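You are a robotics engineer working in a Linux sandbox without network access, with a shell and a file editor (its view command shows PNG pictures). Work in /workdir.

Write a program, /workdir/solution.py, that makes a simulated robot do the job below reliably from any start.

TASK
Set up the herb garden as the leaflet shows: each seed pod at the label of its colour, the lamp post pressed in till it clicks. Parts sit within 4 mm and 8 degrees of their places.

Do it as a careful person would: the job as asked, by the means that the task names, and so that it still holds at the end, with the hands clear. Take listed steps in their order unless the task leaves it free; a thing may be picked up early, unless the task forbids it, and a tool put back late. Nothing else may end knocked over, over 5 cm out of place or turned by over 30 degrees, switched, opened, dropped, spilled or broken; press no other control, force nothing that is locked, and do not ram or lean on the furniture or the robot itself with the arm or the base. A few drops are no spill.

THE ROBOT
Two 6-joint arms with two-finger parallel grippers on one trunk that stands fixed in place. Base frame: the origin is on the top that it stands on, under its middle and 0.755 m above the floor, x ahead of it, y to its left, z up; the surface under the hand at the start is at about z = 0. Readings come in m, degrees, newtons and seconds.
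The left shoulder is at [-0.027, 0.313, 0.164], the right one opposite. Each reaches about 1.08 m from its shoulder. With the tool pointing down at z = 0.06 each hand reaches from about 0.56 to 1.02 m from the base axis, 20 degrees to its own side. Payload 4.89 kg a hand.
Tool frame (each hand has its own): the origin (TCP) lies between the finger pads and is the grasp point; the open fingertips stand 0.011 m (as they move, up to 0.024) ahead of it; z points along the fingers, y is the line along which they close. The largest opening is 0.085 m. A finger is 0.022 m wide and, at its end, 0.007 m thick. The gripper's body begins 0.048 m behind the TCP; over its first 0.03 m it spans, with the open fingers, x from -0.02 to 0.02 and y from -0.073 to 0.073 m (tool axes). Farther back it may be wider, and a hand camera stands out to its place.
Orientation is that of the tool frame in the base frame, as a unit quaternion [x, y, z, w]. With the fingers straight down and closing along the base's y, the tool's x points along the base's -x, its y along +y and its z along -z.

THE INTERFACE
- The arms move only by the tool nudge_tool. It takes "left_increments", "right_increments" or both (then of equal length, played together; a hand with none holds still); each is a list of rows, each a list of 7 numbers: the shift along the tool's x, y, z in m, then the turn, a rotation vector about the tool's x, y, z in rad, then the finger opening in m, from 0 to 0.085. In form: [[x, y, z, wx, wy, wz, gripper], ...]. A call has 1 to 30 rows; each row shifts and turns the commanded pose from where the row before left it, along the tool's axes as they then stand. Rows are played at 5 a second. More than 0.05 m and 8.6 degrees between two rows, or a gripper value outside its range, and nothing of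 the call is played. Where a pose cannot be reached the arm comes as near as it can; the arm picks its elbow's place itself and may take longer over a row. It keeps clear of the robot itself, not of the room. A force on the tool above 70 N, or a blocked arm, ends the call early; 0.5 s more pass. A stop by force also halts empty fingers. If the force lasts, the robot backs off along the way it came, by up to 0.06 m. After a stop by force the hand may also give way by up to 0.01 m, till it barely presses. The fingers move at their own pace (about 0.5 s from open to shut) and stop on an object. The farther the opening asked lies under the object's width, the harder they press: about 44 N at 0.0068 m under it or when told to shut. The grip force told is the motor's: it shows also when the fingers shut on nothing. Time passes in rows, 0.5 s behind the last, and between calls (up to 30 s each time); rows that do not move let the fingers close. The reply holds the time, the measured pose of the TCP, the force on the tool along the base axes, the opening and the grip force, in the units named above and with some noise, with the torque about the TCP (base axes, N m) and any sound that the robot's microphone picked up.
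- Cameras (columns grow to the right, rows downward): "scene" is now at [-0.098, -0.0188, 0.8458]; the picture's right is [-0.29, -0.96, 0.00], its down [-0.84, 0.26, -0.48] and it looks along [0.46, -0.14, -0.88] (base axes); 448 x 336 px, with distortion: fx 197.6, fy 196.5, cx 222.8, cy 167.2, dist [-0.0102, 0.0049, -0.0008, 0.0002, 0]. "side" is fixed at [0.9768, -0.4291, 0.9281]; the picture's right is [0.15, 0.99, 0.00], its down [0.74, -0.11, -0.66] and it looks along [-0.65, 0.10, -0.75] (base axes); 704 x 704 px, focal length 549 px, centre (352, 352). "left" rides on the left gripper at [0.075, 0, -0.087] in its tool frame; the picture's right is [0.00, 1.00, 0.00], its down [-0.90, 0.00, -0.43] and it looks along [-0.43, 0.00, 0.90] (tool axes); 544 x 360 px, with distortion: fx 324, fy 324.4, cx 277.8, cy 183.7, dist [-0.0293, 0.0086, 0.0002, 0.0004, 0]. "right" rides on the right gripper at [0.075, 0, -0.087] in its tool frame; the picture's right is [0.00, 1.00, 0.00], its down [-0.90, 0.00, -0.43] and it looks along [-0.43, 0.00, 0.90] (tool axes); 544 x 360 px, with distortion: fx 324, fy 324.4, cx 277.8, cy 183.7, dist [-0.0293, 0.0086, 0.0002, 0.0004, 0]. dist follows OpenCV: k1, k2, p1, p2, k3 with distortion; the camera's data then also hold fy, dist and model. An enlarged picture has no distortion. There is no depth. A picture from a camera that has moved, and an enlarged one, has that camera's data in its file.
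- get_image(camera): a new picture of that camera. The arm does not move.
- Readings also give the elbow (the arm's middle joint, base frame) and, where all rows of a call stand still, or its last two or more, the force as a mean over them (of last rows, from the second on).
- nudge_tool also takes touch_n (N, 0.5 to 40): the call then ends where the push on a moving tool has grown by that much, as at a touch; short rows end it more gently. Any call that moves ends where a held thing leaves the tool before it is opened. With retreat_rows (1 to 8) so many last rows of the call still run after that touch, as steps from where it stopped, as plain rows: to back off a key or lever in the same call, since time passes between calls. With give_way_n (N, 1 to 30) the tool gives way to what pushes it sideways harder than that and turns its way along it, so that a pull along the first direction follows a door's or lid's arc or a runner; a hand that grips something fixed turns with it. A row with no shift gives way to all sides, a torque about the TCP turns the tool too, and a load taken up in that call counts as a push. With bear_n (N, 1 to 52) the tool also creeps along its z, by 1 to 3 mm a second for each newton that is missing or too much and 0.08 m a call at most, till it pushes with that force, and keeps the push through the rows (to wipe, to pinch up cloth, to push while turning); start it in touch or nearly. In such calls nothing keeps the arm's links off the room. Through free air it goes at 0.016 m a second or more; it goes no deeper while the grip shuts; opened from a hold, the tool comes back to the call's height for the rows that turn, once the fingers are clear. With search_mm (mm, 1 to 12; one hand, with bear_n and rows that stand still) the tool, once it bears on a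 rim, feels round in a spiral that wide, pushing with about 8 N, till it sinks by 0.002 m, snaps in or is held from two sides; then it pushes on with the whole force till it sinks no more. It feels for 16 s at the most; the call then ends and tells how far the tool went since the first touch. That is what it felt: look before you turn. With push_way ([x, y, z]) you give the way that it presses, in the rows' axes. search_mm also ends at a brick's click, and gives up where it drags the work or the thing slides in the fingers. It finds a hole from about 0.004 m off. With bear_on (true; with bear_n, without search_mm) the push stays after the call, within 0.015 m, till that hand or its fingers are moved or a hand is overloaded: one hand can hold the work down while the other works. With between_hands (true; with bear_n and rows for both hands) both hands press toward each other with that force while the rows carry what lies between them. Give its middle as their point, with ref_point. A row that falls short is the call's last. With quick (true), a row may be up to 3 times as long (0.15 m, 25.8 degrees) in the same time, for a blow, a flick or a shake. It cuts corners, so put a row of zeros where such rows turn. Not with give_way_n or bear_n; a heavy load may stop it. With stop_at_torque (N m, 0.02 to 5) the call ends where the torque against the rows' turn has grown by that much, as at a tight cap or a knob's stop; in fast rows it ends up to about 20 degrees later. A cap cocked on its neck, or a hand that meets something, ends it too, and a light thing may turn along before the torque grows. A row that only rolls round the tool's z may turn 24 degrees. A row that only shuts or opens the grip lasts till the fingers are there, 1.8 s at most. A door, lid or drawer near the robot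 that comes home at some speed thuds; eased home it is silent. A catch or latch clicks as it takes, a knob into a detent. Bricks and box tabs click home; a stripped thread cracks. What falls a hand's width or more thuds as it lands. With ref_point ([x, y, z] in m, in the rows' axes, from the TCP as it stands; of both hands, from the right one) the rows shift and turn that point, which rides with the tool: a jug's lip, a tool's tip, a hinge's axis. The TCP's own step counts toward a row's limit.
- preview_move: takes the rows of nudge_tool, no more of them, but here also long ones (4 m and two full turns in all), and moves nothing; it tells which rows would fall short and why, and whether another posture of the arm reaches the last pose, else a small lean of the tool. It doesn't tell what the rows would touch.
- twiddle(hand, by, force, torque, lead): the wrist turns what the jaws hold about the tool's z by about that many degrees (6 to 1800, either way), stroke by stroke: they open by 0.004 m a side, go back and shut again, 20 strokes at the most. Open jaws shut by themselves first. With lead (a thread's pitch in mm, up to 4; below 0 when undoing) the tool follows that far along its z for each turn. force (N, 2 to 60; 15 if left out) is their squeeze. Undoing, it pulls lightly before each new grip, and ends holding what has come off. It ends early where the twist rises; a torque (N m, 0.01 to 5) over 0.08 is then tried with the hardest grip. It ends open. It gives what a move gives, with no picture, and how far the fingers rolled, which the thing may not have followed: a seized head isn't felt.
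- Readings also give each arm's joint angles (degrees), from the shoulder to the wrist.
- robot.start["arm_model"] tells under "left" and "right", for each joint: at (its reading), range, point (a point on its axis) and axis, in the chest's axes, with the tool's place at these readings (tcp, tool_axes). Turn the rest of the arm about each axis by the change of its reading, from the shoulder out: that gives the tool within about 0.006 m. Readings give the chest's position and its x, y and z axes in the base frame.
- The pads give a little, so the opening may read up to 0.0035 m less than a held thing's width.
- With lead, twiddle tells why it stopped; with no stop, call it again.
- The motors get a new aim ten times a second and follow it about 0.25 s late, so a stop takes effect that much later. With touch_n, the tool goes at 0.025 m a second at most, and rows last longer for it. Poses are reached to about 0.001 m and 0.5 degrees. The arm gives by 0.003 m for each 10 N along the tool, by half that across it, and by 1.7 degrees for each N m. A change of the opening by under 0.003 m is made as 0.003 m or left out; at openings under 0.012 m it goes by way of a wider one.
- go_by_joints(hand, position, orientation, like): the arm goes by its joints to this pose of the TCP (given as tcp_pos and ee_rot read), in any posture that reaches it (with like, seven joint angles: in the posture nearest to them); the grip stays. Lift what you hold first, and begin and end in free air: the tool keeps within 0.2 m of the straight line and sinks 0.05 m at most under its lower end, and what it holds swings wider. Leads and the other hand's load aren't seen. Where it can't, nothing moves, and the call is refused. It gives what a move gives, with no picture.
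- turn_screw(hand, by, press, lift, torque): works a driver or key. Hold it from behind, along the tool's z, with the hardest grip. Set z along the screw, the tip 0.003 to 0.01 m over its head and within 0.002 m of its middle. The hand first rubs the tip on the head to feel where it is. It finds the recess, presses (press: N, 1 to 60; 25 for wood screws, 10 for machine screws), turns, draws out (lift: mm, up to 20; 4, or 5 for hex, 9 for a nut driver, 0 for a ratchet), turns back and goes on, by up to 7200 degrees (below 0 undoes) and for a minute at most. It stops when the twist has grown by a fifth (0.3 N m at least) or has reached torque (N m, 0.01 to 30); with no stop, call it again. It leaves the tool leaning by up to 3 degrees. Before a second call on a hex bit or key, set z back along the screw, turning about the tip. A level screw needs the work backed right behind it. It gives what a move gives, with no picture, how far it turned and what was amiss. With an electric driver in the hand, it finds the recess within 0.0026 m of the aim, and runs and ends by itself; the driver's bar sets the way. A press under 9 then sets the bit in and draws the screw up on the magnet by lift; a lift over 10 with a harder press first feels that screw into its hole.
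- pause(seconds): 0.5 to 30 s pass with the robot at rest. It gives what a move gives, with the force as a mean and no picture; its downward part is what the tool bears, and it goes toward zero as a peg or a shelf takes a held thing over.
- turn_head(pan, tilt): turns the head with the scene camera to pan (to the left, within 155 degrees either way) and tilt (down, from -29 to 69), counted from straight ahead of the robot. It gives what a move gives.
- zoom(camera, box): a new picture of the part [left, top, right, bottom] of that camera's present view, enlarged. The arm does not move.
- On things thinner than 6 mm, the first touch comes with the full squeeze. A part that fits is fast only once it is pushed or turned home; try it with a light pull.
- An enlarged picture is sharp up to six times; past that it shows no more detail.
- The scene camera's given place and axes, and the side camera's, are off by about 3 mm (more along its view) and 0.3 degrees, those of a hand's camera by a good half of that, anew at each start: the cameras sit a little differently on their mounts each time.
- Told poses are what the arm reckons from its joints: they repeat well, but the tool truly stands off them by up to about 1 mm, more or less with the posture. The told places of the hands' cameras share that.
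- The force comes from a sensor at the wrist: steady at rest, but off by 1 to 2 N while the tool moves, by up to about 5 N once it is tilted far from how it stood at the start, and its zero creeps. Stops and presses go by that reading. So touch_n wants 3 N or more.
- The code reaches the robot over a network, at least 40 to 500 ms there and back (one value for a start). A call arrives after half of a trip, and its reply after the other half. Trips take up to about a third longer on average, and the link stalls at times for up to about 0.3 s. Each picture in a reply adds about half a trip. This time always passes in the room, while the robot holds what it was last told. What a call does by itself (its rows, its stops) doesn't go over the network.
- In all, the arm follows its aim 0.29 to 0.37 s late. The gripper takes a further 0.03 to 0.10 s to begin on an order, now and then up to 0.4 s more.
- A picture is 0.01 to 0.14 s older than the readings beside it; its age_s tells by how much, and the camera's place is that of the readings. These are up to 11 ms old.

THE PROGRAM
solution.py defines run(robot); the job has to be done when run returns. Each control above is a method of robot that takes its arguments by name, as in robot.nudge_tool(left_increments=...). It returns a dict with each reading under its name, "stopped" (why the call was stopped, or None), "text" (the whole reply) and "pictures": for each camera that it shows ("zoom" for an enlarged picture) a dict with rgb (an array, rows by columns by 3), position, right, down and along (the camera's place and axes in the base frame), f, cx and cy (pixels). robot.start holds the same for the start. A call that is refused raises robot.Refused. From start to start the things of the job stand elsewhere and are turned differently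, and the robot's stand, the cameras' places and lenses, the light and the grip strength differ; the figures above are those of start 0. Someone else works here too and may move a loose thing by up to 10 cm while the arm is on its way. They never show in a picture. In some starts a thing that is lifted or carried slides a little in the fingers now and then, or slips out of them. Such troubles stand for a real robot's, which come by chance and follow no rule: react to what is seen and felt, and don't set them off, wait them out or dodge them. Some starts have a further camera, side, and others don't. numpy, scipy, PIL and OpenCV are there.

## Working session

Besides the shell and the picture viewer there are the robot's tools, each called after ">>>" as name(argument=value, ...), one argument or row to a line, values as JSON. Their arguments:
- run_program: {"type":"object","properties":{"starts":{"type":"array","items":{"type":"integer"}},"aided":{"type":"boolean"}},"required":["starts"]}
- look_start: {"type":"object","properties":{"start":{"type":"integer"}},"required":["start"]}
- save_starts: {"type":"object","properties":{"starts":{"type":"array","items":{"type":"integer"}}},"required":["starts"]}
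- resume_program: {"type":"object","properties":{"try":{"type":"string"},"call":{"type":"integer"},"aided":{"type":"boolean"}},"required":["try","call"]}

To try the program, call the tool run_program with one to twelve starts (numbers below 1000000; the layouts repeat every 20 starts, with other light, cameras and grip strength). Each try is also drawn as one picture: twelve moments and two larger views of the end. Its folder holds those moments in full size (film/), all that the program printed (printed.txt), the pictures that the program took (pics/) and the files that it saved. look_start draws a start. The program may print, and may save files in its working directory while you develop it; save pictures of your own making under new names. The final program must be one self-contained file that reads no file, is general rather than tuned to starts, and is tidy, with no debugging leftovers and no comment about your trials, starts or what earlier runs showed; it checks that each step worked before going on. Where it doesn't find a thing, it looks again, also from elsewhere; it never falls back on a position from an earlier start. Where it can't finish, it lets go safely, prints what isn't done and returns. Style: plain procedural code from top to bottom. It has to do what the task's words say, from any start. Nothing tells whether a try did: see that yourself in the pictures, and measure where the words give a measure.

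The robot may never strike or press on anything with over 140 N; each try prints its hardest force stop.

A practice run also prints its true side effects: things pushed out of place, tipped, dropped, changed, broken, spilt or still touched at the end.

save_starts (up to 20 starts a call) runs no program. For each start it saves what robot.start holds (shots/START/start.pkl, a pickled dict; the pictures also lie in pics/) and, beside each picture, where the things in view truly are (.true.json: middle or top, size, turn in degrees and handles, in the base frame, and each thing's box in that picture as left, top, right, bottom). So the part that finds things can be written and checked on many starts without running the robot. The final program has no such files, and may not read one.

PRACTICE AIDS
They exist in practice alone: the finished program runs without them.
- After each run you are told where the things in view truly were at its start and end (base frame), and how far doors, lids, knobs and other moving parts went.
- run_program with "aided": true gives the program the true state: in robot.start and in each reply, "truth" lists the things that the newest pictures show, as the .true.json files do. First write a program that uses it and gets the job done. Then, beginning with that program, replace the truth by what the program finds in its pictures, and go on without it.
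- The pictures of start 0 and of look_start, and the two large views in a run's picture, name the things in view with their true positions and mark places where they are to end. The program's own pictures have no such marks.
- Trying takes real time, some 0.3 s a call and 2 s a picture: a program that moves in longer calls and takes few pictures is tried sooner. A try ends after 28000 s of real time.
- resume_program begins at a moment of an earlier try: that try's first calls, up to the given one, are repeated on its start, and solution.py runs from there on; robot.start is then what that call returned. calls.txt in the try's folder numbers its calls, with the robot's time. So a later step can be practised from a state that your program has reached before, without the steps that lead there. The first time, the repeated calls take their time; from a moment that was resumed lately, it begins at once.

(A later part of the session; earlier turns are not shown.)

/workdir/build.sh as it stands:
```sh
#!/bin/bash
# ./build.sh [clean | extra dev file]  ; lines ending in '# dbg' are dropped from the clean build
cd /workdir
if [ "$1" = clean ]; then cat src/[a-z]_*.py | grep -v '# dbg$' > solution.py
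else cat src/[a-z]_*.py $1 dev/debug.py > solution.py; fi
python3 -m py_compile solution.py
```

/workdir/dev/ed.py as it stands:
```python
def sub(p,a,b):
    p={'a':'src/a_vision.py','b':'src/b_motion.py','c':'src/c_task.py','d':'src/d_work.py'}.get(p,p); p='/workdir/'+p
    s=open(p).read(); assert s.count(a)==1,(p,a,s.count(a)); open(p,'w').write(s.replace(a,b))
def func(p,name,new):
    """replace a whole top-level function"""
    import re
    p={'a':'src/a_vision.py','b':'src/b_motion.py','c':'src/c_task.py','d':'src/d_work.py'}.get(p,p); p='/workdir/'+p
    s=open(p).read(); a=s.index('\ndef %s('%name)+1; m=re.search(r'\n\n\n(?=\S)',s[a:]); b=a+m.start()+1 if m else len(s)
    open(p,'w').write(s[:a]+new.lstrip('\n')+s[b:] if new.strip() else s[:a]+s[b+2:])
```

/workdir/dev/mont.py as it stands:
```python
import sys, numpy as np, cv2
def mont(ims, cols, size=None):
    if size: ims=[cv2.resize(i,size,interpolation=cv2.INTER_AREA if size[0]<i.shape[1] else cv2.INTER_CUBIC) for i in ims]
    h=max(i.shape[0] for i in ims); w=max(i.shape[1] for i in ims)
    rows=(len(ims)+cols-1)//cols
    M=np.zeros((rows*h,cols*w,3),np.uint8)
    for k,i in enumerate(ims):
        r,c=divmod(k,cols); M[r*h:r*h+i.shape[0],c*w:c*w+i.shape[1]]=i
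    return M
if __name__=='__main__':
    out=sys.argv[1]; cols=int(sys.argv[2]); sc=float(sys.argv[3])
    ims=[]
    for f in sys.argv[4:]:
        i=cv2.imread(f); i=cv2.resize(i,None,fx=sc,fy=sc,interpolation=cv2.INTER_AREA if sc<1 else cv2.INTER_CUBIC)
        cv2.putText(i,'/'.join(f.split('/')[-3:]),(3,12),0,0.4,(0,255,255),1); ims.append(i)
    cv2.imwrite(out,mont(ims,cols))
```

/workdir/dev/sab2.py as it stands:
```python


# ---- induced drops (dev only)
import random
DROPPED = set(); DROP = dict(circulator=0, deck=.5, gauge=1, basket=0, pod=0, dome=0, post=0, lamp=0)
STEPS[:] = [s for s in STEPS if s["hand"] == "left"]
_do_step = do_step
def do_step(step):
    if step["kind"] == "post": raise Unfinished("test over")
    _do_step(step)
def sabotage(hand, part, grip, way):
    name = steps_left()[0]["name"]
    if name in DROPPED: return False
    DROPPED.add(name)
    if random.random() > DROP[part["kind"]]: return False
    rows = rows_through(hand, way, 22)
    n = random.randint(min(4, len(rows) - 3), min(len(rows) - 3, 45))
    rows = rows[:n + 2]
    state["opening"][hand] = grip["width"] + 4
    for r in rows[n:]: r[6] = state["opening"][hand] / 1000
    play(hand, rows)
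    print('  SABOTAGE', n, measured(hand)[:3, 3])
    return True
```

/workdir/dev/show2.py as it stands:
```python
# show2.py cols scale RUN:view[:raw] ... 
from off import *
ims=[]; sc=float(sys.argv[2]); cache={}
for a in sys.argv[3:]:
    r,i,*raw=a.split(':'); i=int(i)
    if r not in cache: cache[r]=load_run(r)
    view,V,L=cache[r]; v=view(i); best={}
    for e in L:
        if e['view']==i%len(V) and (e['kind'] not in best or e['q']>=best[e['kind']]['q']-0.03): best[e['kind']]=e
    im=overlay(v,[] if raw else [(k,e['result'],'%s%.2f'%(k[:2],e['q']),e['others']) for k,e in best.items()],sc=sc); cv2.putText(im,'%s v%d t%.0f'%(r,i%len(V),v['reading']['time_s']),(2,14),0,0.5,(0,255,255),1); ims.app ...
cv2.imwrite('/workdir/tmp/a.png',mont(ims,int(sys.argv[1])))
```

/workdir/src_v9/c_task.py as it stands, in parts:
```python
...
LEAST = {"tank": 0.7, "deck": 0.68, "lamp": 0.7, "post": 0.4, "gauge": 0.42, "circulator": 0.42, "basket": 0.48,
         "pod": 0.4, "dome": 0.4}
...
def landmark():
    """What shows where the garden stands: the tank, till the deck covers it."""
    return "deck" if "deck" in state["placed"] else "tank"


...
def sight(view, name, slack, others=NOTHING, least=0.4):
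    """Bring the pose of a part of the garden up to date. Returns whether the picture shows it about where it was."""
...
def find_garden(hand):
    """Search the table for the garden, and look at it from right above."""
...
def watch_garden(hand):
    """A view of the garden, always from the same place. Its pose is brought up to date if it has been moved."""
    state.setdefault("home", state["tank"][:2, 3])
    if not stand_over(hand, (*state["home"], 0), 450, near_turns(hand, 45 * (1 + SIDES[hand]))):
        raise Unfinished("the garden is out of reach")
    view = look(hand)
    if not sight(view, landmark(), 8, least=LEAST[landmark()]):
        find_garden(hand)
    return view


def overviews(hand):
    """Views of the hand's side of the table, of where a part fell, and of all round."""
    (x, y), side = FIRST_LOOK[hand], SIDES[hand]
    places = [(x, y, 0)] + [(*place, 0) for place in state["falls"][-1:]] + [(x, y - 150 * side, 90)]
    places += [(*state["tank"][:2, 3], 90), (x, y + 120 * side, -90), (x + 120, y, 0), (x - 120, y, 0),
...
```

>>> run_program(
  starts=[80,81,84,85,87,89,82,86,88,93],
)

```text
start 80: the program ran to its end; ended at 170 s after 80 calls; force stops 0; side effects: none; picture: runs/028_start80/film.png
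truly, at the start (base frame, m): herb garden tank middle [0.334, -0.156, 0.038], turned -88.0 degrees; water circulator middle [0.25, 0.067, 0.025], turned 0.0 degrees; planting deck middle [0.375, 0.231, 0.019], turned -180.0 degrees; water gauge middle [0.315, 0.067, 0.039], turned -90.0 degrees; net basket middle [0.247, -0.38, 0.03], turned -90.0 degrees; sprouting dome middle [0.247, -0.55, 0.024], turned -90.0 degrees; net basket middle [0.311, -0.38, 0.03], turned -90.0 degrees; sprouting dome middle [0.311, -0.55, 0.024], turned -90.0 degrees; net basket middle [0.375, -0.38, 0.03], turned -90.0 degrees; sprouting dome middle [0.375, -0.55, 0.024], turned -90.0 degrees; net basket middle [0.439, -0.38, 0.03], turned -90.0 degrees; sprouting dome middle [0.439, -0.55, 0.024], turned -90.0 degrees; net basket middle [0.503, -0.38, 0.03], turned -90.0 degrees; sprouting dome middle [0.503, -0.55, 0.024], turned -90.0 degrees; green seed pod middle [0.439, -0.465, 0.034], turned -90.0 degrees; yellow seed pod middle [0.247, -0.465, 0.034], turned -90.0 degrees
truly, at the end (base frame, m): herb garden tank middle [0.334, -0.156, 0.038], turned -88.0 degrees; water circulator middle [0.306, -0.063, 0.027], turned -88.0 degrees; planting deck middle [0.304, -0.002, 0.085], turned -119.0 degrees; water gauge middle [0.315, 0.067, 0.039], turned -90.0 degrees; net basket middle [0.247, -0.38, 0.03], turned -90.0 degrees; sprouting dome middle [0.247, -0.55, 0.024], turned -90.0 degrees; net basket middle [0.311, -0.38, 0.03], turned -90.0 degrees; sprouting dome middle [0.311, -0.55, 0.024], turned -90.0 degrees; net basket middle [0.375, -0.38, 0.03], turned -90.0 degrees; sprouting dome middle [0.375, -0.55, 0.024], turned -90.0 degrees; net basket middle [0.439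, -0.38, 0.03], turned -90.0 degrees; sprouting dome middle [0.439, -0.55, 0.024], turned -90.0 degrees; net basket middle [0.503, -0.38, 0.03], turned -90.0 degrees; sprouting dome middle [0.503, -0.55, 0.024], turned -90.0 degrees; green seed pod middle [0.439, -0.465, 0.034], turned -90.0 degrees; yellow seed pod middle [0.247, -0.465, 0.034], turned -90.0 degrees
Not done: deck, gauge, post, lamp | cpu 52 views 21

start 81: the program ran to its end; ended at 268 s after 114 calls; force stops 0; side effects: none; picture: runs/028_start81/film.png
truly, at the start (base frame, m): herb garden tank middle [0.287, -0.16, 0.038], turned 33.0 degrees; water circulator middle [0.25, 0.067, 0.025], turned 0.0 degrees; planting deck middle [0.375, 0.231, 0.019], turned -180.0 degrees; water gauge middle [0.315, 0.067, 0.039], turned -90.0 degrees; net basket middle [0.247, -0.38, 0.03], turned -90.0 degrees; sprouting dome middle [0.247, -0.55, 0.024], turned -90.0 degrees; net basket middle [0.311, -0.359, 0.03], turned -118.0 degrees; sprouting dome middle [0.311, -0.55, 0.024], turned -90.0 degrees; net basket middle [0.375, -0.38, 0.03], turned -90.0 degrees; sprouting dome middle [0.375, -0.55, 0.024], turned -90.0 degrees; net basket middle [0.439, -0.38, 0.03], turned -90.0 degrees; sprouting dome middle [0.439, -0.55, 0.024], turned -90.0 degrees; net basket middle [0.503, -0.38, 0.03], turned -90.0 degrees; sprouting dome middle [0.503, -0.55, 0.024], turned -90.0 degrees; green seed pod middle [0.439, -0.465, 0.034], turned -90.0 degrees; yellow seed pod middle [0.247, -0.465, 0.034], turned -90.0 degrees
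truly, at the end (base frame, m): herb garden tank middle [0.287, -0.16, 0.038], turned 32.0 degrees; water circulator middle [0.219, -0.232, 0.027], turned -148.0 degrees; planting deck middle [0.293, -0.171, 0.082], turned 32.0 degrees; water gauge middle [0.371, -0.137, 0.064], turned -85.0 degrees; net basket middle [0.247, -0.38, 0.03], turned -90.0 degrees; sprouting dome middle [0.247, -0.55, 0.024], turned -90.0 degrees; net basket middle [0.311, -0.359, 0.03], turned -118.0 degrees; sprouting dome middle [0.311, -0.55, 0.024], turned -90.0 degrees; net basket middle [0.375, -0.38, 0.03], turned -90.0 degrees; sprouting dome middle [0.375, -0.55, 0.024], turned -90.0 degrees; net basket middle [0.439, -0.38, 0.03], turned -90.0 degrees; sprouting dome middle [0.439, -0.55, 0.024], turned -90.0 degrees; net basket middle [0.503, -0.38, 0.03], turned -90.0 degrees; sprouting dome middle [0.503, -0.55, 0.024], turned -90.0 degrees; green seed pod middle [0.439, -0.465, 0.034], turned -90.0 degrees; yellow seed pod middle [0.247, -0.465, 0.034], turned -90.0 degrees
Not done: post, lamp | cpu 55 views 28

start 84: the program ran to its end; ended at 341 s after 136 calls; force stops 0; side effects: none; picture: runs/028_start84/film.png
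truly, at the start (base frame, m): herb garden tank middle [0.327, -0.086, 0.038], turned 1.0 degrees; water circulator middle [0.25, 0.067, 0.025], turned 0.0 degrees; planting deck middle [0.375, 0.231, 0.019], turned -180.0 degrees; water gauge middle [0.315, 0.067, 0.039], turned -90.0 degrees; net basket middle [0.247, -0.38, 0.03], turned -90.0 degrees; sprouting dome middle [0.247, -0.55, 0.024], turned -90.0 degrees; net basket middle [0.311, -0.38, 0.03], turned -90.0 degrees; sprouting dome middle [0.311, -0.55, 0.024], turned -90.0 degrees; net basket middle [0.375, -0.38, 0.03], turned -90.0 degrees; sprouting dome middle [0.375, -0.55, 0.024], turned -90.0 degrees; net basket middle [0.439, -0.38, 0.03], turned -90.0 degrees; sprouting dome middle [0.439, -0.55, 0.024], turned -90.0 degrees; net basket middle [0.503, -0.38, 0.03], turned -90.0 degrees; sprouting dome middle [0.503, -0.55, 0.024], turned -90.0 degrees; green seed pod middle [0.439, -0.465, 0.034], turned -90.0 degrees; yellow seed pod middle [0.247, -0.465, 0.034], turned -90.0 degrees
truly, at the end (base frame, m): herb garden tank middle [0.327, -0.086, 0.038], turned 1.0 degrees; water circulator middle [0.232, -0.112, 0.027], turned 1.0 degrees; planting deck middle [0.327, -0.098, 0.082], turned 1.0 degrees; water gauge middle [0.411, -0.11, 0.064], turned -90.0 degrees; net basket middle [0.247, -0.38, 0.03], turned -90.0 degrees; sprouting dome middle [0.247, -0.55, 0.024], turned -90.0 degrees; net basket middle [0.311, -0.38, 0.03], turned -90.0 degrees; sprouting dome middle [0.311, -0.55, 0.024], turned -90.0 degrees; net basket middle [0.375, -0.38, 0.03], turned -90.0 degrees; sprouting dome middle [0.375, -0.55, 0.024], turned -90.0 degrees; net basket middle [0.439, -0.38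, 0.03], turned -90.0 degrees; sprouting dome middle [0.439, -0.55, 0.024], turned -90.0 degrees; net basket middle [0.503, -0.38, 0.03], turned -90.0 degrees; sprouting dome middle [0.503, -0.55, 0.024], turned -90.0 degrees; green seed pod middle [0.439, -0.465, 0.034], turned -90.0 degrees; yellow seed pod middle [0.247, -0.465, 0.034], turned -90.0 degrees
Not done: post, lamp | cpu 147 views 34

start 85: the program ran to its end; ended at 306 s after 140 calls; force stops 0; side effects: none; picture: runs/028_start85/film.png
truly, at the start (base frame, m): herb garden tank middle [0.343, -0.154, 0.038], turned -89.0 degrees; water circulator middle [0.25, 0.067, 0.025], turned 0.0 degrees; planting deck middle [0.375, 0.231, 0.019], turned -180.0 degrees; water gauge middle [0.325, 0.047, 0.039], turned 31.0 degrees; net basket middle [0.247, -0.38, 0.03], turned -90.0 degrees; sprouting dome middle [0.247, -0.55, 0.024], turned -90.0 degrees; net basket middle [0.311, -0.38, 0.03], turned -90.0 degrees; sprouting dome middle [0.311, -0.55, 0.024], turned -90.0 degrees; net basket middle [0.375, -0.38, 0.03], turned -90.0 degrees; sprouting dome middle [0.375, -0.55, 0.024], turned -90.0 degrees; net basket middle [0.439, -0.38, 0.03], turned -90.0 degrees; sprouting dome middle [0.439, -0.55, 0.024], turned -90.0 degrees; net basket middle [0.503, -0.38, 0.03], turned -90.0 degrees; sprouting dome middle [0.503, -0.55, 0.024], turned -90.0 degrees; green seed pod middle [0.439, -0.465, 0.034], turned -90.0 degrees; yellow seed pod middle [0.247, -0.465, 0.034], turned -90.0 degrees
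truly, at the end (base frame, m): herb garden tank middle [0.343, -0.154, 0.038], turned -89.0 degrees; water circulator middle [0.317, -0.06, 0.027], turned -89.0 degrees; planting deck middle [0.331, -0.155, 0.082], turned -89.0 degrees; water gauge middle [0.321, -0.239, 0.064], turned 69.0 degrees; net basket middle [0.247, -0.38, 0.03], turned -90.0 degrees; sprouting dome middle [0.247, -0.55, 0.024], turned -90.0 degrees; net basket middle [0.311, -0.38, 0.03], turned -90.0 degrees; sprouting dome middle [0.311, -0.55, 0.024], turned -90.0 degrees; net basket middle [0.375, -0.38, 0.03], turned -90.0 degrees; sprouting dome middle [0.375, -0.55, 0.024], turned -90.0 degrees; net basket middle [0.439, -0.38, 0.03], turned -90.0 degrees; sprouting dome middle [0.439, -0.55, 0.024], turned -90.0 degrees; net basket middle [0.503, -0.38, 0.03], turned -90.0 degrees; sprouting dome middle [0.503, -0.55, 0.024], turned -90.0 degrees; green seed pod middle [0.439, -0.465, 0.034], turned -90.0 degrees; yellow seed pod middle [0.247, -0.465, 0.034], turned -90.0 degrees
Not done: post, lamp | cpu 73 views 33

start 87: the program ran to its end; ended at 247 s after 106 calls; force stops 0; side effects: none; picture: runs/028_start87/film.png
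truly, at the start (base frame, m): herb garden tank middle [0.29, -0.154, 0.038], turned 26.0 degrees; water circulator middle [0.25, 0.067, 0.025], turned 0.0 degrees; planting deck middle [0.375, 0.231, 0.019], turned -180.0 degrees; water gauge middle [0.315, 0.067, 0.039], turned -90.0 degrees; net basket middle [0.247, -0.38, 0.03], turned -90.0 degrees; sprouting dome middle [0.247, -0.55, 0.024], turned -90.0 degrees; net basket middle [0.311, -0.409, 0.03], turned -50.0 degrees; sprouting dome middle [0.311, -0.55, 0.024], turned -90.0 degrees; net basket middle [0.375, -0.38, 0.03], turned -90.0 degrees; sprouting dome middle [0.375, -0.55, 0.024], turned -90.0 degrees; net basket middle [0.439, -0.38, 0.03], turned -90.0 degrees; sprouting dome middle [0.439, -0.55, 0.024], turned -90.0 degrees; net basket middle [0.503, -0.38, 0.03], turned -90.0 degrees; sprouting dome middle [0.503, -0.55, 0.024], turned -90.0 degrees; green seed pod middle [0.439, -0.465, 0.034], turned -90.0 degrees; yellow seed pod middle [0.247, -0.465, 0.034], turned -90.0 degrees
truly, at the end (base frame, m): herb garden tank middle [0.29, -0.154, 0.038], turned 26.0 degrees; water circulator middle [0.216, -0.218, 0.027], turned -154.0 degrees; planting deck middle [0.296, -0.165, 0.082], turned 26.0 degrees; water gauge middle [0.377, -0.14, 0.064], turned -76.0 degrees; net basket middle [0.247, -0.38, 0.03], turned -90.0 degrees; sprouting dome middle [0.247, -0.55, 0.024], turned -90.0 degrees; net basket middle [0.311, -0.409, 0.03], turned -50.0 degrees; sprouting dome middle [0.311, -0.55, 0.024], turned -90.0 degrees; net basket middle [0.375, -0.38, 0.03], turned -90.0 degrees; sprouting dome middle [0.375, -0.55, 0.024], turned -90.0 degrees; net basket middle [0.439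, -0.38, 0.03], turned -90.0 degrees; sprouting dome middle [0.439, -0.55, 0.024], turned -90.0 degrees; net basket middle [0.503, -0.38, 0.03], turned -90.0 degrees; sprouting dome middle [0.503, -0.55, 0.024], turned -90.0 degrees; green seed pod middle [0.439, -0.465, 0.034], turned -90.0 degrees; yellow seed pod middle [0.247, -0.465, 0.034], turned -90.0 degrees
Not done: post, lamp | cpu 47 views 26

start 89: the program ran to its end; ended at 619 s after 247 calls; force stops 0; side effects: none; picture: runs/028_start89/film.png
truly, at the start (base frame, m): herb garden tank middle [0.354, -0.117, 0.038], turned -175.0 degrees; water circulator middle [0.25, 0.067, 0.025], turned 0.0 degrees; planting deck middle [0.375, 0.231, 0.019], turned -180.0 degrees; water gauge middle [0.352, 0.052, 0.039], turned 105.0 degrees; net basket middle [0.247, -0.38, 0.03], turned -90.0 degrees; sprouting dome middle [0.247, -0.55, 0.024], turned -90.0 degrees; net basket middle [0.346, -0.4, 0.03], turned -147.0 degrees; sprouting dome middle [0.311, -0.55, 0.024], turned -90.0 degrees; net basket middle [0.334, -0.311, 0.024], turned -127.0 degrees; sprouting dome middle [0.375, -0.55, 0.024], turned -90.0 degrees; net basket middle [0.439, -0.38, 0.03], turned -90.0 degrees; sprouting dome middle [0.439, -0.55, 0.024], turned -90.0 degrees; net basket middle [0.503, -0.38, 0.03], turned -90.0 degrees; sprouting dome middle [0.503, -0.55, 0.024], turned -90.0 degrees; green seed pod middle [0.439, -0.465, 0.034], turned -90.0 degrees; yellow seed pod middle [0.247, -0.465, 0.034], turned -90.0 degrees
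truly, at the end (base frame, m): herb garden tank middle [0.354, -0.117, 0.038], turned -175.0 degrees; water circulator middle [0.447, -0.086, 0.027], turned 3.0 degrees; planting deck middle [0.353, -0.106, 0.082], turned -175.0 degrees; water gauge middle [0.268, -0.1, 0.064], turned 124.0 degrees; net basket middle [0.247, -0.38, 0.03], turned -90.0 degrees; sprouting dome middle [0.247, -0.55, 0.024], turned -90.0 degrees; net basket middle [0.346, -0.4, 0.03], turned -147.0 degrees; sprouting dome middle [0.311, -0.55, 0.024], turned -90.0 degrees; net basket middle [0.334, -0.311, 0.024], turned -127.0 degrees; sprouting dome middle [0.375, -0.55, 0.024], turned -90.0 degrees; net basket middle [0.439, -0.38, 0.03], turned -90.0 degrees; sprouting dome middle [0.439, -0.55, 0.024], turned -90.0 degrees; net basket middle [0.503, -0.38, 0.03], turned -90.0 degrees; sprouting dome middle [0.503, -0.55, 0.024], turned -90.0 degrees; green seed pod middle [0.439, -0.465, 0.034], turned -90.0 degrees; yellow seed pod middle [0.247, -0.465, 0.034], turned -90.0 degrees
Not done: post, lamp | cpu 230 views 53

start 82: the program ran to its end; ended at 233 s after 117 calls; force stops 0; side effects: none; picture: runs/028_start82/film.png
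truly, at the start (base frame, m): herb garden tank middle [0.351, -0.147, 0.038], turned -86.0 degrees; water circulator middle [0.25, 0.067, 0.025], turned 0.0 degrees; planting deck middle [0.375, 0.231, 0.019], turned -180.0 degrees; water gauge middle [0.315, 0.067, 0.039], turned -90.0 degrees; net basket middle [0.247, -0.38, 0.03], turned -90.0 degrees; sprouting dome middle [0.247, -0.55, 0.024], turned -90.0 degrees; net basket middle [0.311, -0.38, 0.03], turned -90.0 degrees; sprouting dome middle [0.311, -0.55, 0.024], turned -90.0 degrees; net basket middle [0.375, -0.38, 0.03], turned -90.0 degrees; sprouting dome middle [0.375, -0.55, 0.024], turned -90.0 degrees; net basket middle [0.439, -0.38, 0.03], turned -90.0 degrees; sprouting dome middle [0.439, -0.55, 0.024], turned -90.0 degrees; net basket middle [0.503, -0.38, 0.03], turned -90.0 degrees; sprouting dome middle [0.503, -0.55, 0.024], turned -90.0 degrees; green seed pod middle [0.439, -0.465, 0.034], turned -90.0 degrees; yellow seed pod middle [0.247, -0.465, 0.034], turned -90.0 degrees
truly, at the end (base frame, m): herb garden tank middle [0.351, -0.147, 0.038], turned -86.0 degrees; water circulator middle [0.322, -0.054, 0.027], turned -86.0 degrees; planting deck middle [0.339, -0.148, 0.082], turned -86.0 degrees; water gauge middle [0.331, -0.232, 0.064], turned -33.0 degrees; net basket middle [0.247, -0.38, 0.03], turned -90.0 degrees; sprouting dome middle [0.247, -0.55, 0.024], turned -90.0 degrees; net basket middle [0.311, -0.38, 0.03], turned -90.0 degrees; sprouting dome middle [0.311, -0.55, 0.024], turned -90.0 degrees; net basket middle [0.375, -0.38, 0.03], turned -90.0 degrees; sprouting dome middle [0.375, -0.55, 0.024], turned -90.0 degrees; net basket middle [0.439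, -0.38, 0.03], turned -90.0 degrees; sprouting dome middle [0.439, -0.55, 0.024], turned -90.0 degrees; net basket middle [0.503, -0.38, 0.03], turned -90.0 degrees; sprouting dome middle [0.503, -0.55, 0.024], turned -90.0 degrees; green seed pod middle [0.439, -0.465, 0.034], turned -90.0 degrees; yellow seed pod middle [0.247, -0.465, 0.034], turned -90.0 degrees
Not done: post, lamp | cpu 52 views 28

start 86: the program ran to its end; ended at 533 s after 215 calls; force stops 0; side effects: none; picture: runs/028_start86/film.png
truly, at the start (base frame, m): herb garden tank middle [0.362, -0.15, 0.038], turned 8.0 degrees; water circulator middle [0.25, 0.067, 0.025], turned 0.0 degrees; planting deck middle [0.375, 0.231, 0.019], turned -180.0 degrees; water gauge middle [0.318, 0.041, 0.039], turned 136.0 degrees; net basket middle [0.247, -0.38, 0.03], turned -90.0 degrees; sprouting dome middle [0.247, -0.55, 0.024], turned -90.0 degrees; net basket middle [0.311, -0.38, 0.03], turned -90.0 degrees; sprouting dome middle [0.311, -0.55, 0.024], turned -90.0 degrees; net basket middle [0.375, -0.38, 0.03], turned -90.0 degrees; sprouting dome middle [0.375, -0.55, 0.024], turned -90.0 degrees; net basket middle [0.439, -0.38, 0.03], turned -90.0 degrees; sprouting dome middle [0.439, -0.55, 0.024], turned -90.0 degrees; net basket middle [0.503, -0.38, 0.03], turned -90.0 degrees; sprouting dome middle [0.503, -0.55, 0.024], turned -90.0 degrees; green seed pod middle [0.439, -0.465, 0.034], turned -90.0 degrees; yellow seed pod middle [0.247, -0.465, 0.034], turned -90.0 degrees
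truly, at the end (base frame, m): herb garden tank middle [0.362, -0.15, 0.038], turned 8.0 degrees; water circulator middle [0.271, -0.188, 0.027], turned 7.0 degrees; planting deck middle [0.363, -0.162, 0.082], turned 8.0 degrees; water gauge middle [0.448, -0.163, 0.064], turned 106.0 degrees; net basket middle [0.247, -0.38, 0.03], turned -90.0 degrees; sprouting dome middle [0.247, -0.55, 0.024], turned -90.0 degrees; net basket middle [0.311, -0.38, 0.03], turned -90.0 degrees; sprouting dome middle [0.311, -0.55, 0.024], turned -90.0 degrees; net basket middle [0.375, -0.38, 0.03], turned -90.0 degrees; sprouting dome middle [0.375, -0.55, 0.024], turned -90.0 degrees; net basket middle [0.439, -0.38, 0.03], turned -90.0 degrees; sprouting dome middle [0.439, -0.55, 0.024], turned -90.0 degrees; net basket middle [0.503, -0.38, 0.03], turned -90.0 degrees; sprouting dome middle [0.503, -0.55, 0.024], turned -90.0 degrees; green seed pod middle [0.439, -0.465, 0.034], turned -90.0 degrees; yellow seed pod middle [0.247, -0.465, 0.034], turned -90.0 degrees
Not done: post, lamp | cpu 241 views 50

start 88: the program ran to its end; ended at 1071 s after 340 calls; force stops 0; side effects: none; picture: runs/028_start88/film.png
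truly, at the start (base frame, m): herb garden tank middle [0.327, -0.118, 0.038], turned -5.0 degrees; water circulator middle [0.25, 0.067, 0.025], turned 0.0 degrees; planting deck middle [0.375, 0.231, 0.019], turned -180.0 degrees; water gauge middle [0.315, 0.067, 0.039], turned -90.0 degrees; net basket middle [0.247, -0.38, 0.03], turned -90.0 degrees; sprouting dome middle [0.247, -0.55, 0.024], turned -90.0 degrees; net basket middle [0.311, -0.38, 0.03], turned -90.0 degrees; sprouting dome middle [0.311, -0.55, 0.024], turned -90.0 degrees; net basket middle [0.375, -0.38, 0.03], turned -90.0 degrees; sprouting dome middle [0.375, -0.55, 0.024], turned -90.0 degrees; net basket middle [0.439, -0.38, 0.03], turned -90.0 degrees; sprouting dome middle [0.439, -0.55, 0.024], turned -90.0 degrees; net basket middle [0.503, -0.38, 0.03], turned -90.0 degrees; sprouting dome middle [0.503, -0.55, 0.024], turned -90.0 degrees; green seed pod middle [0.439, -0.465, 0.034], turned -90.0 degrees; yellow seed pod middle [0.247, -0.465, 0.034], turned -90.0 degrees
truly, at the end (base frame, m): herb garden tank middle [0.327, -0.119, 0.038], turned -5.0 degrees; water circulator middle [0.23, -0.134, 0.027], turned -5.0 degrees; planting deck middle [0.326, -0.131, 0.082], turned -5.0 degrees; water gauge middle [0.283, -0.152, 0.016], turned -122.0 degrees; net basket middle [0.247, -0.38, 0.03], turned -90.0 degrees; sprouting dome middle [0.247, -0.55, 0.024], turned -90.0 degrees; net basket middle [0.311, -0.38, 0.03], turned -90.0 degrees; sprouting dome middle [0.311, -0.55, 0.024], turned -90.0 degrees; net basket middle [0.375, -0.38, 0.03], turned -90.0 degrees; sprouting dome middle [0.375, -0.55, 0.024], turned -90.0 degrees; net basket middle [0.439,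 -0.38, 0.03], turned -90.0 degrees; sprouting dome middle [0.439, -0.55, 0.024], turned -90.0 degrees; net basket middle [0.503, -0.38, 0.03], turned -90.0 degrees; sprouting dome middle [0.503, -0.55, 0.024], turned -90.0 degrees; green seed pod middle [0.439, -0.465, 0.034], turned -90.0 degrees; yellow seed pod middle [0.247, -0.465, 0.034], turned -90.0 degrees
Not done: gauge, post, lamp | cpu 451 views 95

start 93: the program ran to its end; ended at 241 s after 111 calls; force stops 0; side effects: none; picture: runs/028_start93/film.png
truly, at the start (base frame, m): herb garden tank middle [0.354, -0.127, 0.038], turned 19.0 degrees; water circulator middle [0.25, 0.067, 0.025], turned 0.0 degrees; planting deck middle [0.375, 0.231, 0.019], turned -180.0 degrees; water gauge middle [0.315, 0.067, 0.039], turned -90.0 degrees; net basket middle [0.247, -0.38, 0.03], turned -90.0 degrees; sprouting dome middle [0.247, -0.55, 0.024], turned -90.0 degrees; net basket middle [0.312, -0.37, 0.03], turned -86.0 degrees; sprouting dome middle [0.311, -0.55, 0.024], turned -90.0 degrees; net basket middle [0.375, -0.38, 0.03], turned -90.0 degrees; sprouting dome middle [0.375, -0.55, 0.024], turned -90.0 degrees; net basket middle [0.439, -0.38, 0.03], turned -90.0 degrees; sprouting dome middle [0.439, -0.55, 0.024], turned -90.0 degrees; net basket middle [0.503, -0.38, 0.03], turned -90.0 degrees; sprouting dome middle [0.503, -0.55, 0.024], turned -90.0 degrees; green seed pod middle [0.439, -0.465, 0.034], turned -90.0 degrees; yellow seed pod middle [0.247, -0.465, 0.034], turned -90.0 degrees
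truly, at the end (base frame, m): herb garden tank middle [0.354, -0.127, 0.038], turned 19.0 degrees; water circulator middle [0.272, -0.18, 0.027], turned -160.0 degrees; planting deck middle [0.358, -0.139, 0.082], turned 19.0 degrees; water gauge middle [0.441, -0.124, 0.064], turned 0.0 degrees; net basket middle [0.247, -0.38, 0.03], turned -90.0 degrees; sprouting dome middle [0.247, -0.55, 0.024], turned -90.0 degrees; net basket middle [0.312, -0.37, 0.03], turned -86.0 degrees; sprouting dome middle [0.311, -0.55, 0.024], turned -90.0 degrees; net basket middle [0.375, -0.38, 0.03], turned -90.0 degrees; sprouting dome middle [0.375, -0.55, 0.024], turned -90.0 degrees; net basket middle [0.439, -0.38, 0.03], turned -90.0 degrees; sprouting dome middle [0.439, -0.55, 0.024], turned -90.0 degrees; net basket middle [0.503, -0.38, 0.03], turned -90.0 degrees; sprouting dome middle [0.503, -0.55, 0.024], turned -90.0 degrees; green seed pod middle [0.439, -0.465, 0.034], turned -90.0 degrees; yellow seed pod middle [0.247, -0.465, 0.034], turned -90.0 degrees
Not done: post, lamp | cpu 57 views 27
```

```bash
cd /workdir; for d in runs/028_*; do echo "$d $(grep -c SABOT $d/log.txt) $(grep -E '^[a-zA-Z]' $d/log.txt | tr '\n' ';' | cut -c1-150)"; done; awk '/^deck/{p=1} p' runs/028_start80/log.txt | cut -c1-200 | tail -30
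```

```text
runs/028_start80 1 circulator;deck;Stopped: the tank was not found.;Not done: deck, gauge, post, lamp;
runs/028_start81 1 circulator;deck;gauge;post;Stopped: test over.;Not done: post, lamp;
runs/028_start82 1 circulator;deck;gauge;post;Stopped: test over.;Not done: post, lamp;
runs/028_start84 2 circulator;deck;gauge;post;Stopped: test over.;Not done: post, lamp;
runs/028_start85 1 circulator;deck;gauge;post;Stopped: test over.;Not done: post, lamp;
runs/028_start86 2 circulator;deck;gauge;post;Stopped: test over.;Not done: post, lamp;
runs/028_start87 1 circulator;deck;gauge;post;Stopped: test over.;Not done: post, lamp;
runs/028_start88 1 circulator;deck;gauge;deck;gauge;Stopped: the gauge was not found.;Not done: gauge, post, lamp;
runs/028_start89 2 circulator;deck;gauge;post;Stopped: test over.;Not done: post, lamp;
runs/028_start93 1 circulator;deck;gauge;post;Stopped: test over.;Not done: post, lamp;
deck
  . sight tank [-0.22 -0.06  0.   -0.   -0.    0.03] 0.76 (v12 t96)
  . seen dec(375,231)1.36 lam(375,88)1.44 pos(541,35)0.40 (v13 t99)
  . plan deck at [374.54 231.15   5.98] cost -11.28 depth 7.0 tilts 0.05 0.0 turns 1.47 148.73 refused 0 (v13 t99)
  . hover deck [374.6  231.35   6.49] moved [-0.06 -0.2   0.51  0.01 -0.    0.15] 0.92 (v14 t113)
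  . grip 17.9 31.8 [-0.13 -0.   -0.18  0.13  0.02  0.18] [-0.6, 0.4, 0.0] (v14 t118)
  . way [84. 84. 84.] (v14 t118)
  SABOTAGE 27 [258.2 -20.9 120.5]
  it slipped out
  . sight tank [ 0.03  0.19  0.    0.   -0.   -0.06] 0.61 (v15 t128)
  . garden (v16 t132)
  . garden (v17 t137)
  . garden (v18 t144)
  . garden (v19 t151)
  . garden (v20 t158)
Stopped: the tank was not found.
Not done: deck, gauge, post, lamp
```

```bash
cd /workdir; awk '/^gauge/{p=1} p' runs/028_start88/log.txt | grep -E '^[a-zA-Z]|SABOT|examine|plan|grip|fallen|hover|left t' | cut -c1-165 | head -70
```

```text
gauge
  . plan gauge at [316.51  66.27   5.88] cost -8.2 depth 17.0 tilts 0.01 0.01 turns 126.19 131.84 refused 0 (v17 t149)
  . hover gauge [316.2   66.09   7.09] moved [-0.31 -0.17  1.21  0.   -0.03  0.01] 0.64 (v18 t161)
  . grip 17.7 24.4 [-0.11  0.13  0.01 -0.21  0.14 -0.16] [-0.1, -0.2, 0.9] (v18 t167)
  SABOTAGE 19 [ 409.  -153.   152.2]
  . fallen (v20 t180)
  . fallen (v21 t198)
  . fallen (342,-3,54)85/0.47 (v22 t226)
  . examine gauge [337.74 -31.62  79.18] tilt 83.12 low 69.27 0.37 False 0.08 round 0.0 0.02 (v24 t248)
  . fallen (v25 t254)
  . fallen (v26 t278)
  . fallen (800,201,11)86/0.43 (v27 t295)
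  . examine gauge [778.59 198.76  24.01] tilt 107.71 low 6.27 0.27 False -0.04 round 0.07 0.0 (v29 t322)
  . fallen (v30 t331)
  . fallen (v31 t355)
  . fallen (v32 t376)
  . plan deck at [ 327.25 -132.08   70.  ] cost -8.95 depth 7.0 tilts 0.01 0.12 turns -130.81 1.87 refused 0 (v33 t396)
  . hover deck [ 327.14 -131.63   69.75] moved [-0.16  0.44 -0.25 -0.01  0.    0.04] 0.89 (v34 t407)
  . grip 18.0 38.7 [-0.25 -1.22 -0.27  0.41 -0.16 -0.16] [0.3, 4.4, 1.9] (v34 t413)
    [left t=430] [375.2 276.4  43.9] [0.2, -0.2, -1.4] stopped in row 9 (left hand): TOUCH
  . fallen (286,-151,12)88/0.50 (288,-147,53)90/0.45 (325,-181,11)88/0.45 (307,-163,35)0/0.45 (291,-144,91)90/0.43 (312,-155,115)0/0.41 (v37 t443)
  . examine gauge [ 284.91 -152.73   15.64] tilt 85.23 low 6.89 0.6 True 0.34 round 0.32 0.31 (v39 t480)
  . no plan 0 92 0 (v39 t480)
  . no plan 0 92 0 (v39 t480)
  . fallen (325,-181,11)87/0.45 (288,-147,53)90/0.42 (308,-161,77)0/0.37 (306,-163,35)0/0.37 (286,-151,12)87/-0.03 (v41 t495)
  . examine gauge [ 302.73 -163.94   33.83] tilt 168.09 low 0.59 0.29 True -0.01 round 0.14 0.03 (v43 t528)
  . examine gauge [ 285.83 -150.53   18.58] tilt 86.58 low 10.14 0.45 True 0.15 round 0.29 0.09 (v45 t538)
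  . examine gauge [ 306.32 -166.59   35.76] tilt 176.74 low 2.91 0.37 True 0.06 round 0.04 0.07 (v47 t552)
  . fallen (v48 t563)
  . fallen (345,-6,91)86/0.54 (310,-6,90)85/0.50 (302,-3,53)85/0.43 (v49 t583)
  . examine gauge [339.88 -27.47  90.86] tilt 82.84 low 80.79 0.33 False 0.01 round 0.1 0.0 (v51 t604)
  . examine gauge [336.35 -32.31  79.07] tilt 81.12 low 68.07 0.38 False 0.09 round 0.0 0.0 (v53 t613)
  . examine gauge [316.57  -5.06  74.26] tilt 85.05 low 65.41 0.29 False -0.02 round 0.0 0.0 (v55 t622)
  . fallen (285,-151,12)88/0.03 (v56 t633)
  . examine gauge [ 284.85 -152.64   14.91] tilt 84.93 low 5.99 0.6 True 0.33 round 0.54 0.32 (v58 t654)
  . no plan 0 92 0 (v58 t654)
  . no plan 0 92 0 (v58 t654)
  . fallen (291,-144,91)91/0.43 (306,-163,35)0/0.33 (v60 t667)
  . examine gauge [ 257.86 -153.63   66.69] tilt 82.55 low 56.47 0.55 False 0.26 round 0.0 0.04 (v62 t701)
  . examine gauge [ 284.56 -152.45   15.63] tilt 85.78 low 7.18 0.57 True 0.29 round 0.34 0.25 (v64 t710)
  . no plan 0 92 0 (v64 t710)
  . no plan 0 92 0 (v64 t710)
  . fallen (306,-163,35)0/0.38 (v66 t722)
  . examine gauge [ 284.52 -152.63   14.85] tilt 85.83 low 6.42 0.65 True 0.38 round 0.3 0.54 (v68 t755)
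  . no plan 0 92 0 (v68 t755)
  . no plan 0 92 0 (v68 t755)
  . fallen (306,-163,35)0/0.38 (311,-155,115)0/0.36 (v70 t771)
  . examine gauge [ 284.52 -152.58   15.43] tilt 85.56 low 6.86 0.62 True 0.35 round 0.34 0.42 (v72 t805)
  . no plan 0 92 0 (v72 t805)
  . no plan 0 92 0 (v72 t805)
deck
  . plan deck at [376.95 230.45   6.57] cost -10.5 depth 7.0 tilts 0.03 0.0 turns 2.05 -130.81 refused 0 (v74 t820)
  . hover deck [376.36 230.83   7.07] moved [ 0.59 -0.39  0.5   0.03  0.01  0.01] 0.97 (v75 t834)
  . grip 18.0 38.8 [ 0.47  0.27 -0.07 -0.12  0.02 -0.42] [-0.4, -0.4, 0.0] (v75 t841)
    [left t=860] [ 322.6 -176.4  105.5] [0.5, 0.0, -1.7] stopped in row 5 (left hand): TOUCH
gauge
  . fallen (v79 t880)
  . fallen (344,-6,91)86/0.61 (301,-7,54)87/0.49 (332,-3,54)86/0.47 (298,-6,90)86/0.46 (v80 t899)
  . examine gauge [338.7  -31.21  86.72] tilt 84.19 low 77.39 0.36 False 0.05 round 0.0 0.02 (v82 t918)
  . examine gauge [323.39  -1.28  28.46] tilt 84.98 low 19.57 0.4 False 0.08 round 0.03 0.04 (v84 t928)
  . examine gauge [337.49   0.52  10.81] tilt 85.32 low 2.1 0.31 False 0.01 round 0.0 0.05 (v86 t937)
  . fallen (v87 t949)
  . fallen (428,615,11)83/0.48 (v88 t969)
  . examine gauge [438.7  615.66  15.87] tilt 76.26 low 2.3 0.22 False -0.09 round 0.06 0.12 (v90 t990)
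  . fallen (v91 t996)
  . fallen (v92 t1010)
  . fallen (v93 t1032)
  . fallen (v94 t1052)
Stopped: the gauge was not found.
Not done: gauge, post, lamp
```

```bash
cd /workdir/dev; python3 show2.py 2 1.0 028_start80:15:raw 028_start88:38:raw; cat t51.py | head -40; cat off.py
```

```text
from off import *
import off,re
seq=[]
off.stand_over=lambda *a,**k: True
off.look=lambda *a,**k: seq.pop(0)
off.near_turns=lambda *a,**k:[0]
off.reachable=lambda *a,**k: True
def setup(r,name):
    view,V,L=load_run(r); state.clear(); T=open('/workdir/runs/%s/log.txt'%r).read()
    prev=STEPS[[s['name'] for s in STEPS].index(name)-1]['name'].replace(' ','')
    state.update(pickle.load(open('/workdir/runs/%s/cp_%s.pkl'%(r,prev),'rb')))
    T=T.split('\n'+name+'\n')[1]; before,after=T.split('SABOTAGE',1)
    a=int(re.findall(r'seen.*\(v(\d+)',before)[0]); b=int(re.findall(r'seen.*\(v(\d+)',after)[0]); c=int(re.findall(r'examine.*\(v(\d+)',after)[0])
    state['falls']=[np.array(re.findall(r'\[(.*?)\]',after)[0].split()[:2],float)]
    state['doubts']=collections.defaultdict(list); state['misses']=[]
    state['loose']=dict(left=[p for p in state['loose']['left'] if p['kind']=='lamp' and name!='lamp'],right=[])
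    state['spots']['left']=[pose((*p,0)) if p.shape==(2,) else p for p in state['spots']['left']]
    return view,[s for s in STEPS if s['name']==name][0],a,b,c
if __name__=='__main__':
  ims=[]; name=sys.argv[1]
  for n in sys.argv[2:]:
    r='025_start'+n if '_' not in n else n; view,step,a,b,c=setup(r,name); hand='left'; t=time.time(); print(r,name,a,b,c,'fall',state['falls'])
    M=[changes(view(b-1),view(a-1)),changes(view(b),view(a))]; near=[view(c-1),view(c)]; got=[]
    ex=off.examine
    def examine1(hand,part,others):
        if got: return False
        got.append(dict(part)); seq[:]=near; t1=time.time(); ok=ex(hand,part,others); got.append(part); got.append(others); print('   examine took %.1f'%(time.time()-t1),ok); return ok
    off.examine=examine1
    p=find_fallen(hand,step,M,0.3); off.examine=ex; print('   total %.1f'%(time.time()-t))
    k=step['kind']
    if p:
        print('   origin',p['frame'][:3,3]); t=time.time()
        if not plan(hand,p,grips_on(k),[goal_of(step)],True,22): c=stand_up(hand,p); print('   stand_up',c and (c[0]['point'],c[0]['makeshift'],untwist(c[1])),'%.0f s'%(time.time()-t))
    if got:
        ims.append(overlay(got[0]['overview']|dict(rgb=np.uint8(got[0]['overview']['smooth'])),[(k,got[0]['frame'],'%s %s'%(n,name))],sc=2,crop=60,size=300))
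        for v in near:
            try: ims.append(overlay(v,[(k,got[1]['frame'],'',got[2])],sc=2,crop=60,size=300))
            except Exception as e: ims.append(np.zeros((300,300,3),np.uint8))
  ims=[cv2.copyMakeBorder(i,0,300-i.shape[0],0,300-i.shape[1],0) for i in ims]
  cv2.imwrite('/workdir/tmp/a_%s.png'%name,mont(ims,6))
import sys,json,glob,time,pickle
import numpy as np, cv2
np.set_printoptions(precision=2,suppress=True,linewidth=170)
exec(''.join(open(f).read() for f in sorted(glob.glob('/workdir/src/[a-z]_*.py'))))
def dbg(*a): print('  .', *[np.round(x, 2) if isinstance(x, (float, np.ndarray, np.floating)) else x for x in a])
sys.path.insert(0,'/workdir/dev')
from mont import mont
NOM=np.eye(4); NOM[:3,3]=(75,0,-87); NOM[:3,:3]=np.c_[[0,1,0],[-0.902,0,-0.4319],[-0.4319,0,0.902]]; NOM[:3,:3]=Rotation.from_matrix(NOM[:3,:3]).as_matrix()
def lv(f,mount=np.eye(4),w=85):
    c=json.load(open(f[:-4]+'.json')); rgb=cv2.imread(f)[...,::-1].copy()
    if 'dist' in c:
        K=np.array([[c['f'],0,c['cx']-.5],[0,c['fy'],c['cy']-.5],[0,0,1]]); K2=K.copy(); K2[1,1]=K[0,0]
        rgb=cv2.undistort(rgb,K,np.array(c['dist']),None,K2)
    c['rgb']=rgb
    v=make_view(c,mount,NOTHING); v['rgb']=rgb
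    v['fingers']=solids_at(np.array([box(*b) for b in finger_boxes(w)]),v['told']@inverse(NOM)); return v
def overlay(v,items,sc=2,crop=None,size=None):
    im=cv2.resize(np.ascontiguousarray(v['rgb'][...,::-1]),None,fx=sc,fy=sc,interpolation=cv2.INTER_CUBIC); al=[]
    for it in items:
        kind,T=it[:2]; oth=it[3] if len(it)>3 else NOTHING
        P,n,o,f,s=nearest_edges(v,kind,T,0.6,oth); u=project(v,P); ok=f&(abs(o)<np.maximum(.8,.5*s)); al.append(u)
        for p,k in zip(u,ok): cv2.circle(im,tuple(np.round((p+.5)*sc-.5).astype(int)),1,(255,0,255) if k else (0,255,255),-1)
        if len(it)>2 and len(u) and not crop: cv2.putText(im,str(it[2]),tuple(np.round(u.mean(0)*sc).astype(int)),0,0.45,(255,255,0),1)
    if crop and len(np.vstack(al)):
        u=np.vstack(al); lo=np.maximum(u.min(0)*sc-crop,0).astype(int); hi=(u.max(0)*sc+crop).astype(int); im=im[lo[1]:hi[1],lo[0]:hi[0]].copy()
    if size: s=size/max(im.shape[:2]); im=cv2.resize(im,None,fx=s,fy=s,interpolation=cv2.INTER_AREA)
    if crop and len(items[0])>2: cv2.putText(im,str(items[0][2]),(2,12),0,0.42,(255,255,0),1)
    return im
def load_run(d):
    """views and fits of a run"""
    d=glob.glob('/workdir/runs/'+d+'*')[-1] if not d.startswith('/') else d
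    V,L=pickle.load(open(d+'/log.pkl','rb')); fs=sorted(glob.glob(d+'/pics/*zoom.png'))
    def view(i):
        v=lv(fs[i+len(fs)-len(V)],V[i]['mount']); v['fingers']=V[i]['fingers']; v['reading']=V[i]['reading']; v['file']=fs[i+len(fs)-len(V)]; return v
    return view,V,L
import os
if os.path.exists('/workdir/tmp/a.png'): os.remove('/workdir/tmp/a.png')
state.update(placed={})
```

View /workdir/tmp/a.png

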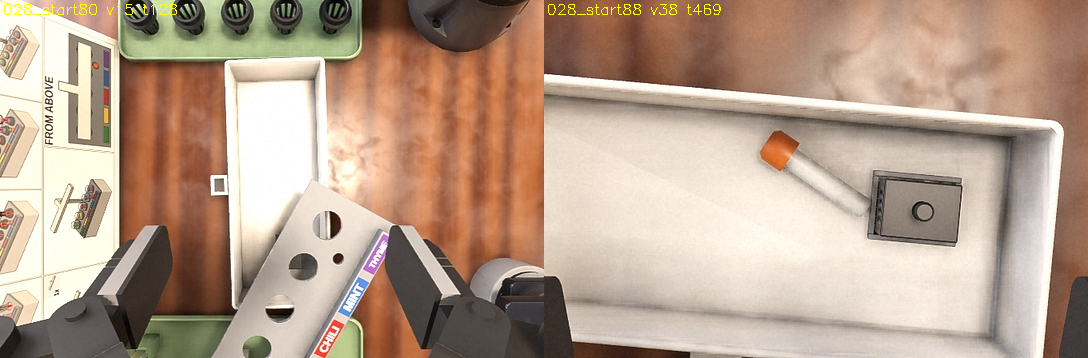

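```bash
cd /workdir/dev; python3 - <<'E'
from ed import *
sub('c','''    if not sight(view, landmark(), 8, least=LEAST[landmark()]):
        find_garden(hand)
    return view
''','''    if not sight(view, landmark(), 8, least=LEAST[landmark()]):
        try:
            find_garden(hand)
        except Unfinished:
            # It may still be there, half hidden under a fallen part.
            if not sight(view, landmark(), 8):
                raise
    return view
''')
E
cd ..; for d in runs/021_* runs/024_* runs/027_*; do awk -v d=$d '/^[a-z]/{step=$0} /left the tool/{print d, step, substr($0,1,100)} /slipped out/{n++} END{if(n) print "   ", d, n}' $d/log.txt; done | cut -c6-150
```

```text
021_start0 pod 3     [right t=441] [ 419.1 -236.    84.6] [0.4, -1.0, 0.7] stopped in row 17 (right hand): the held t
021_start0 dome 2     [right t=597] [ 431.  -357.7   99.1] [-0.3, -0.5, 0.7] stopped in row 16 (right hand): the held 
021_start0 dome 5     [right t=729] [ 335.6 -352.4  108.6] [-1.9, -0.2, 1.3] stopped in row 19 (right hand): the held 
uns/021_start0 3
021_start1 dome 1     [right t=626] [ 385.8 -375.6   92.3] [-0.6, 0.2, -0.3] stopped in row 14 (right hand): the held 
uns/021_start1 1
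021_start10 dome 2     [right t=554] [ 466.6 -409.4   74.2] [0.2, -0.1, -0.4] stopped in row 11 (right hand): the held 
uns/021_start10 1
021_start3 deck     [left t=94] [326.4 259.9  96. ] [1.4, 0.9, -0.4] stopped in row 7 (left hand): the held thing le
uns/021_start3 1
021_start6 dome 2     [right t=579] [ 406.9 -437.    98.8] [-0.1, -0.8, -0.1] stopped in row 12 (right hand): the held
uns/021_start6 1
024_start42 pod 2     [right t=508] [ 288.6 -421.6  111.9] [0.3, 1.1, 0.8] stopped in row 11 (right hand): the held th
uns/024_start42 1
024_start47 circulator     [left t=61] [ 221.  -194.   137.4] [-0.2, 0.0, -0.2] stopped in row 27 (left hand): the held thi
024_start47 circulator     [left t=130] [ 258.  -221.8   98.3] [-0.2, 1.3, -0.7] stopped in row 4 (left hand): the held thi
024_start47 pod 5     [right t=864] [ 378.2 -347.9   83.8] [-0.5, -0.3, 0.0] stopped in row 13 (right hand): the held 
uns/024_start47 2
024_start48 dome 3     [right t=830] [ 418.1 -298.8   73.8] [-0.2, 0.5, 0.4] stopped in row 17 (right hand): the held t
uns/024_start48 1
024_start51 circulator     [left t=62] [ 254.7 -139.3  137.3] [-0.8, -0.3, 0.4] stopped in row 25 (left hand): the held thi
uns/024_start51 1
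027_start101 dome 1     [right t=774] [ 452.1 -411.7   67.6] [-0.6, 0.1, 1.5] stopped in row 12 (right hand): the held t
027_start101 lamp     [left t=1142] [374.5  93.3 101.2] [0.4, 0.7, -1.0] stopped in row 5 (left hand): the held thing 
uns/027_start101 2
027_start107 dome 2     [right t=717] [ 389.7 -416.4   66. ] [0.4, 0.2, 1.1] stopped in row 11 (right hand): the held th
027_start107 dome 4     [right t=838] [ 396.  -343.4   74.5] [-0.2, 0.5, 1.3] stopped in row 16 (right hand): the held t
uns/027_start107 2
027_start110 dome 4     [right t=881] [ 392.9 -430.7   73.9] [0.3, 0.0, 0.5] stopped in row 10 (right hand): the held th
uns/027_start110 1
```

```bash
cd /workdir; sed -e 's/DROP = dict(.*/DROP = dict(circulator=.4, deck=0, gauge=0, basket=.1, pod=.2, dome=.6, post=0, lamp=0)/' -e '/^STEPS\[:\]/d' dev/sab2.py > dev/sab3.py; ./build.sh dev/sab3.py; rm -rf src_v10; cp -r src src_v10
```

```text
(no output)
```

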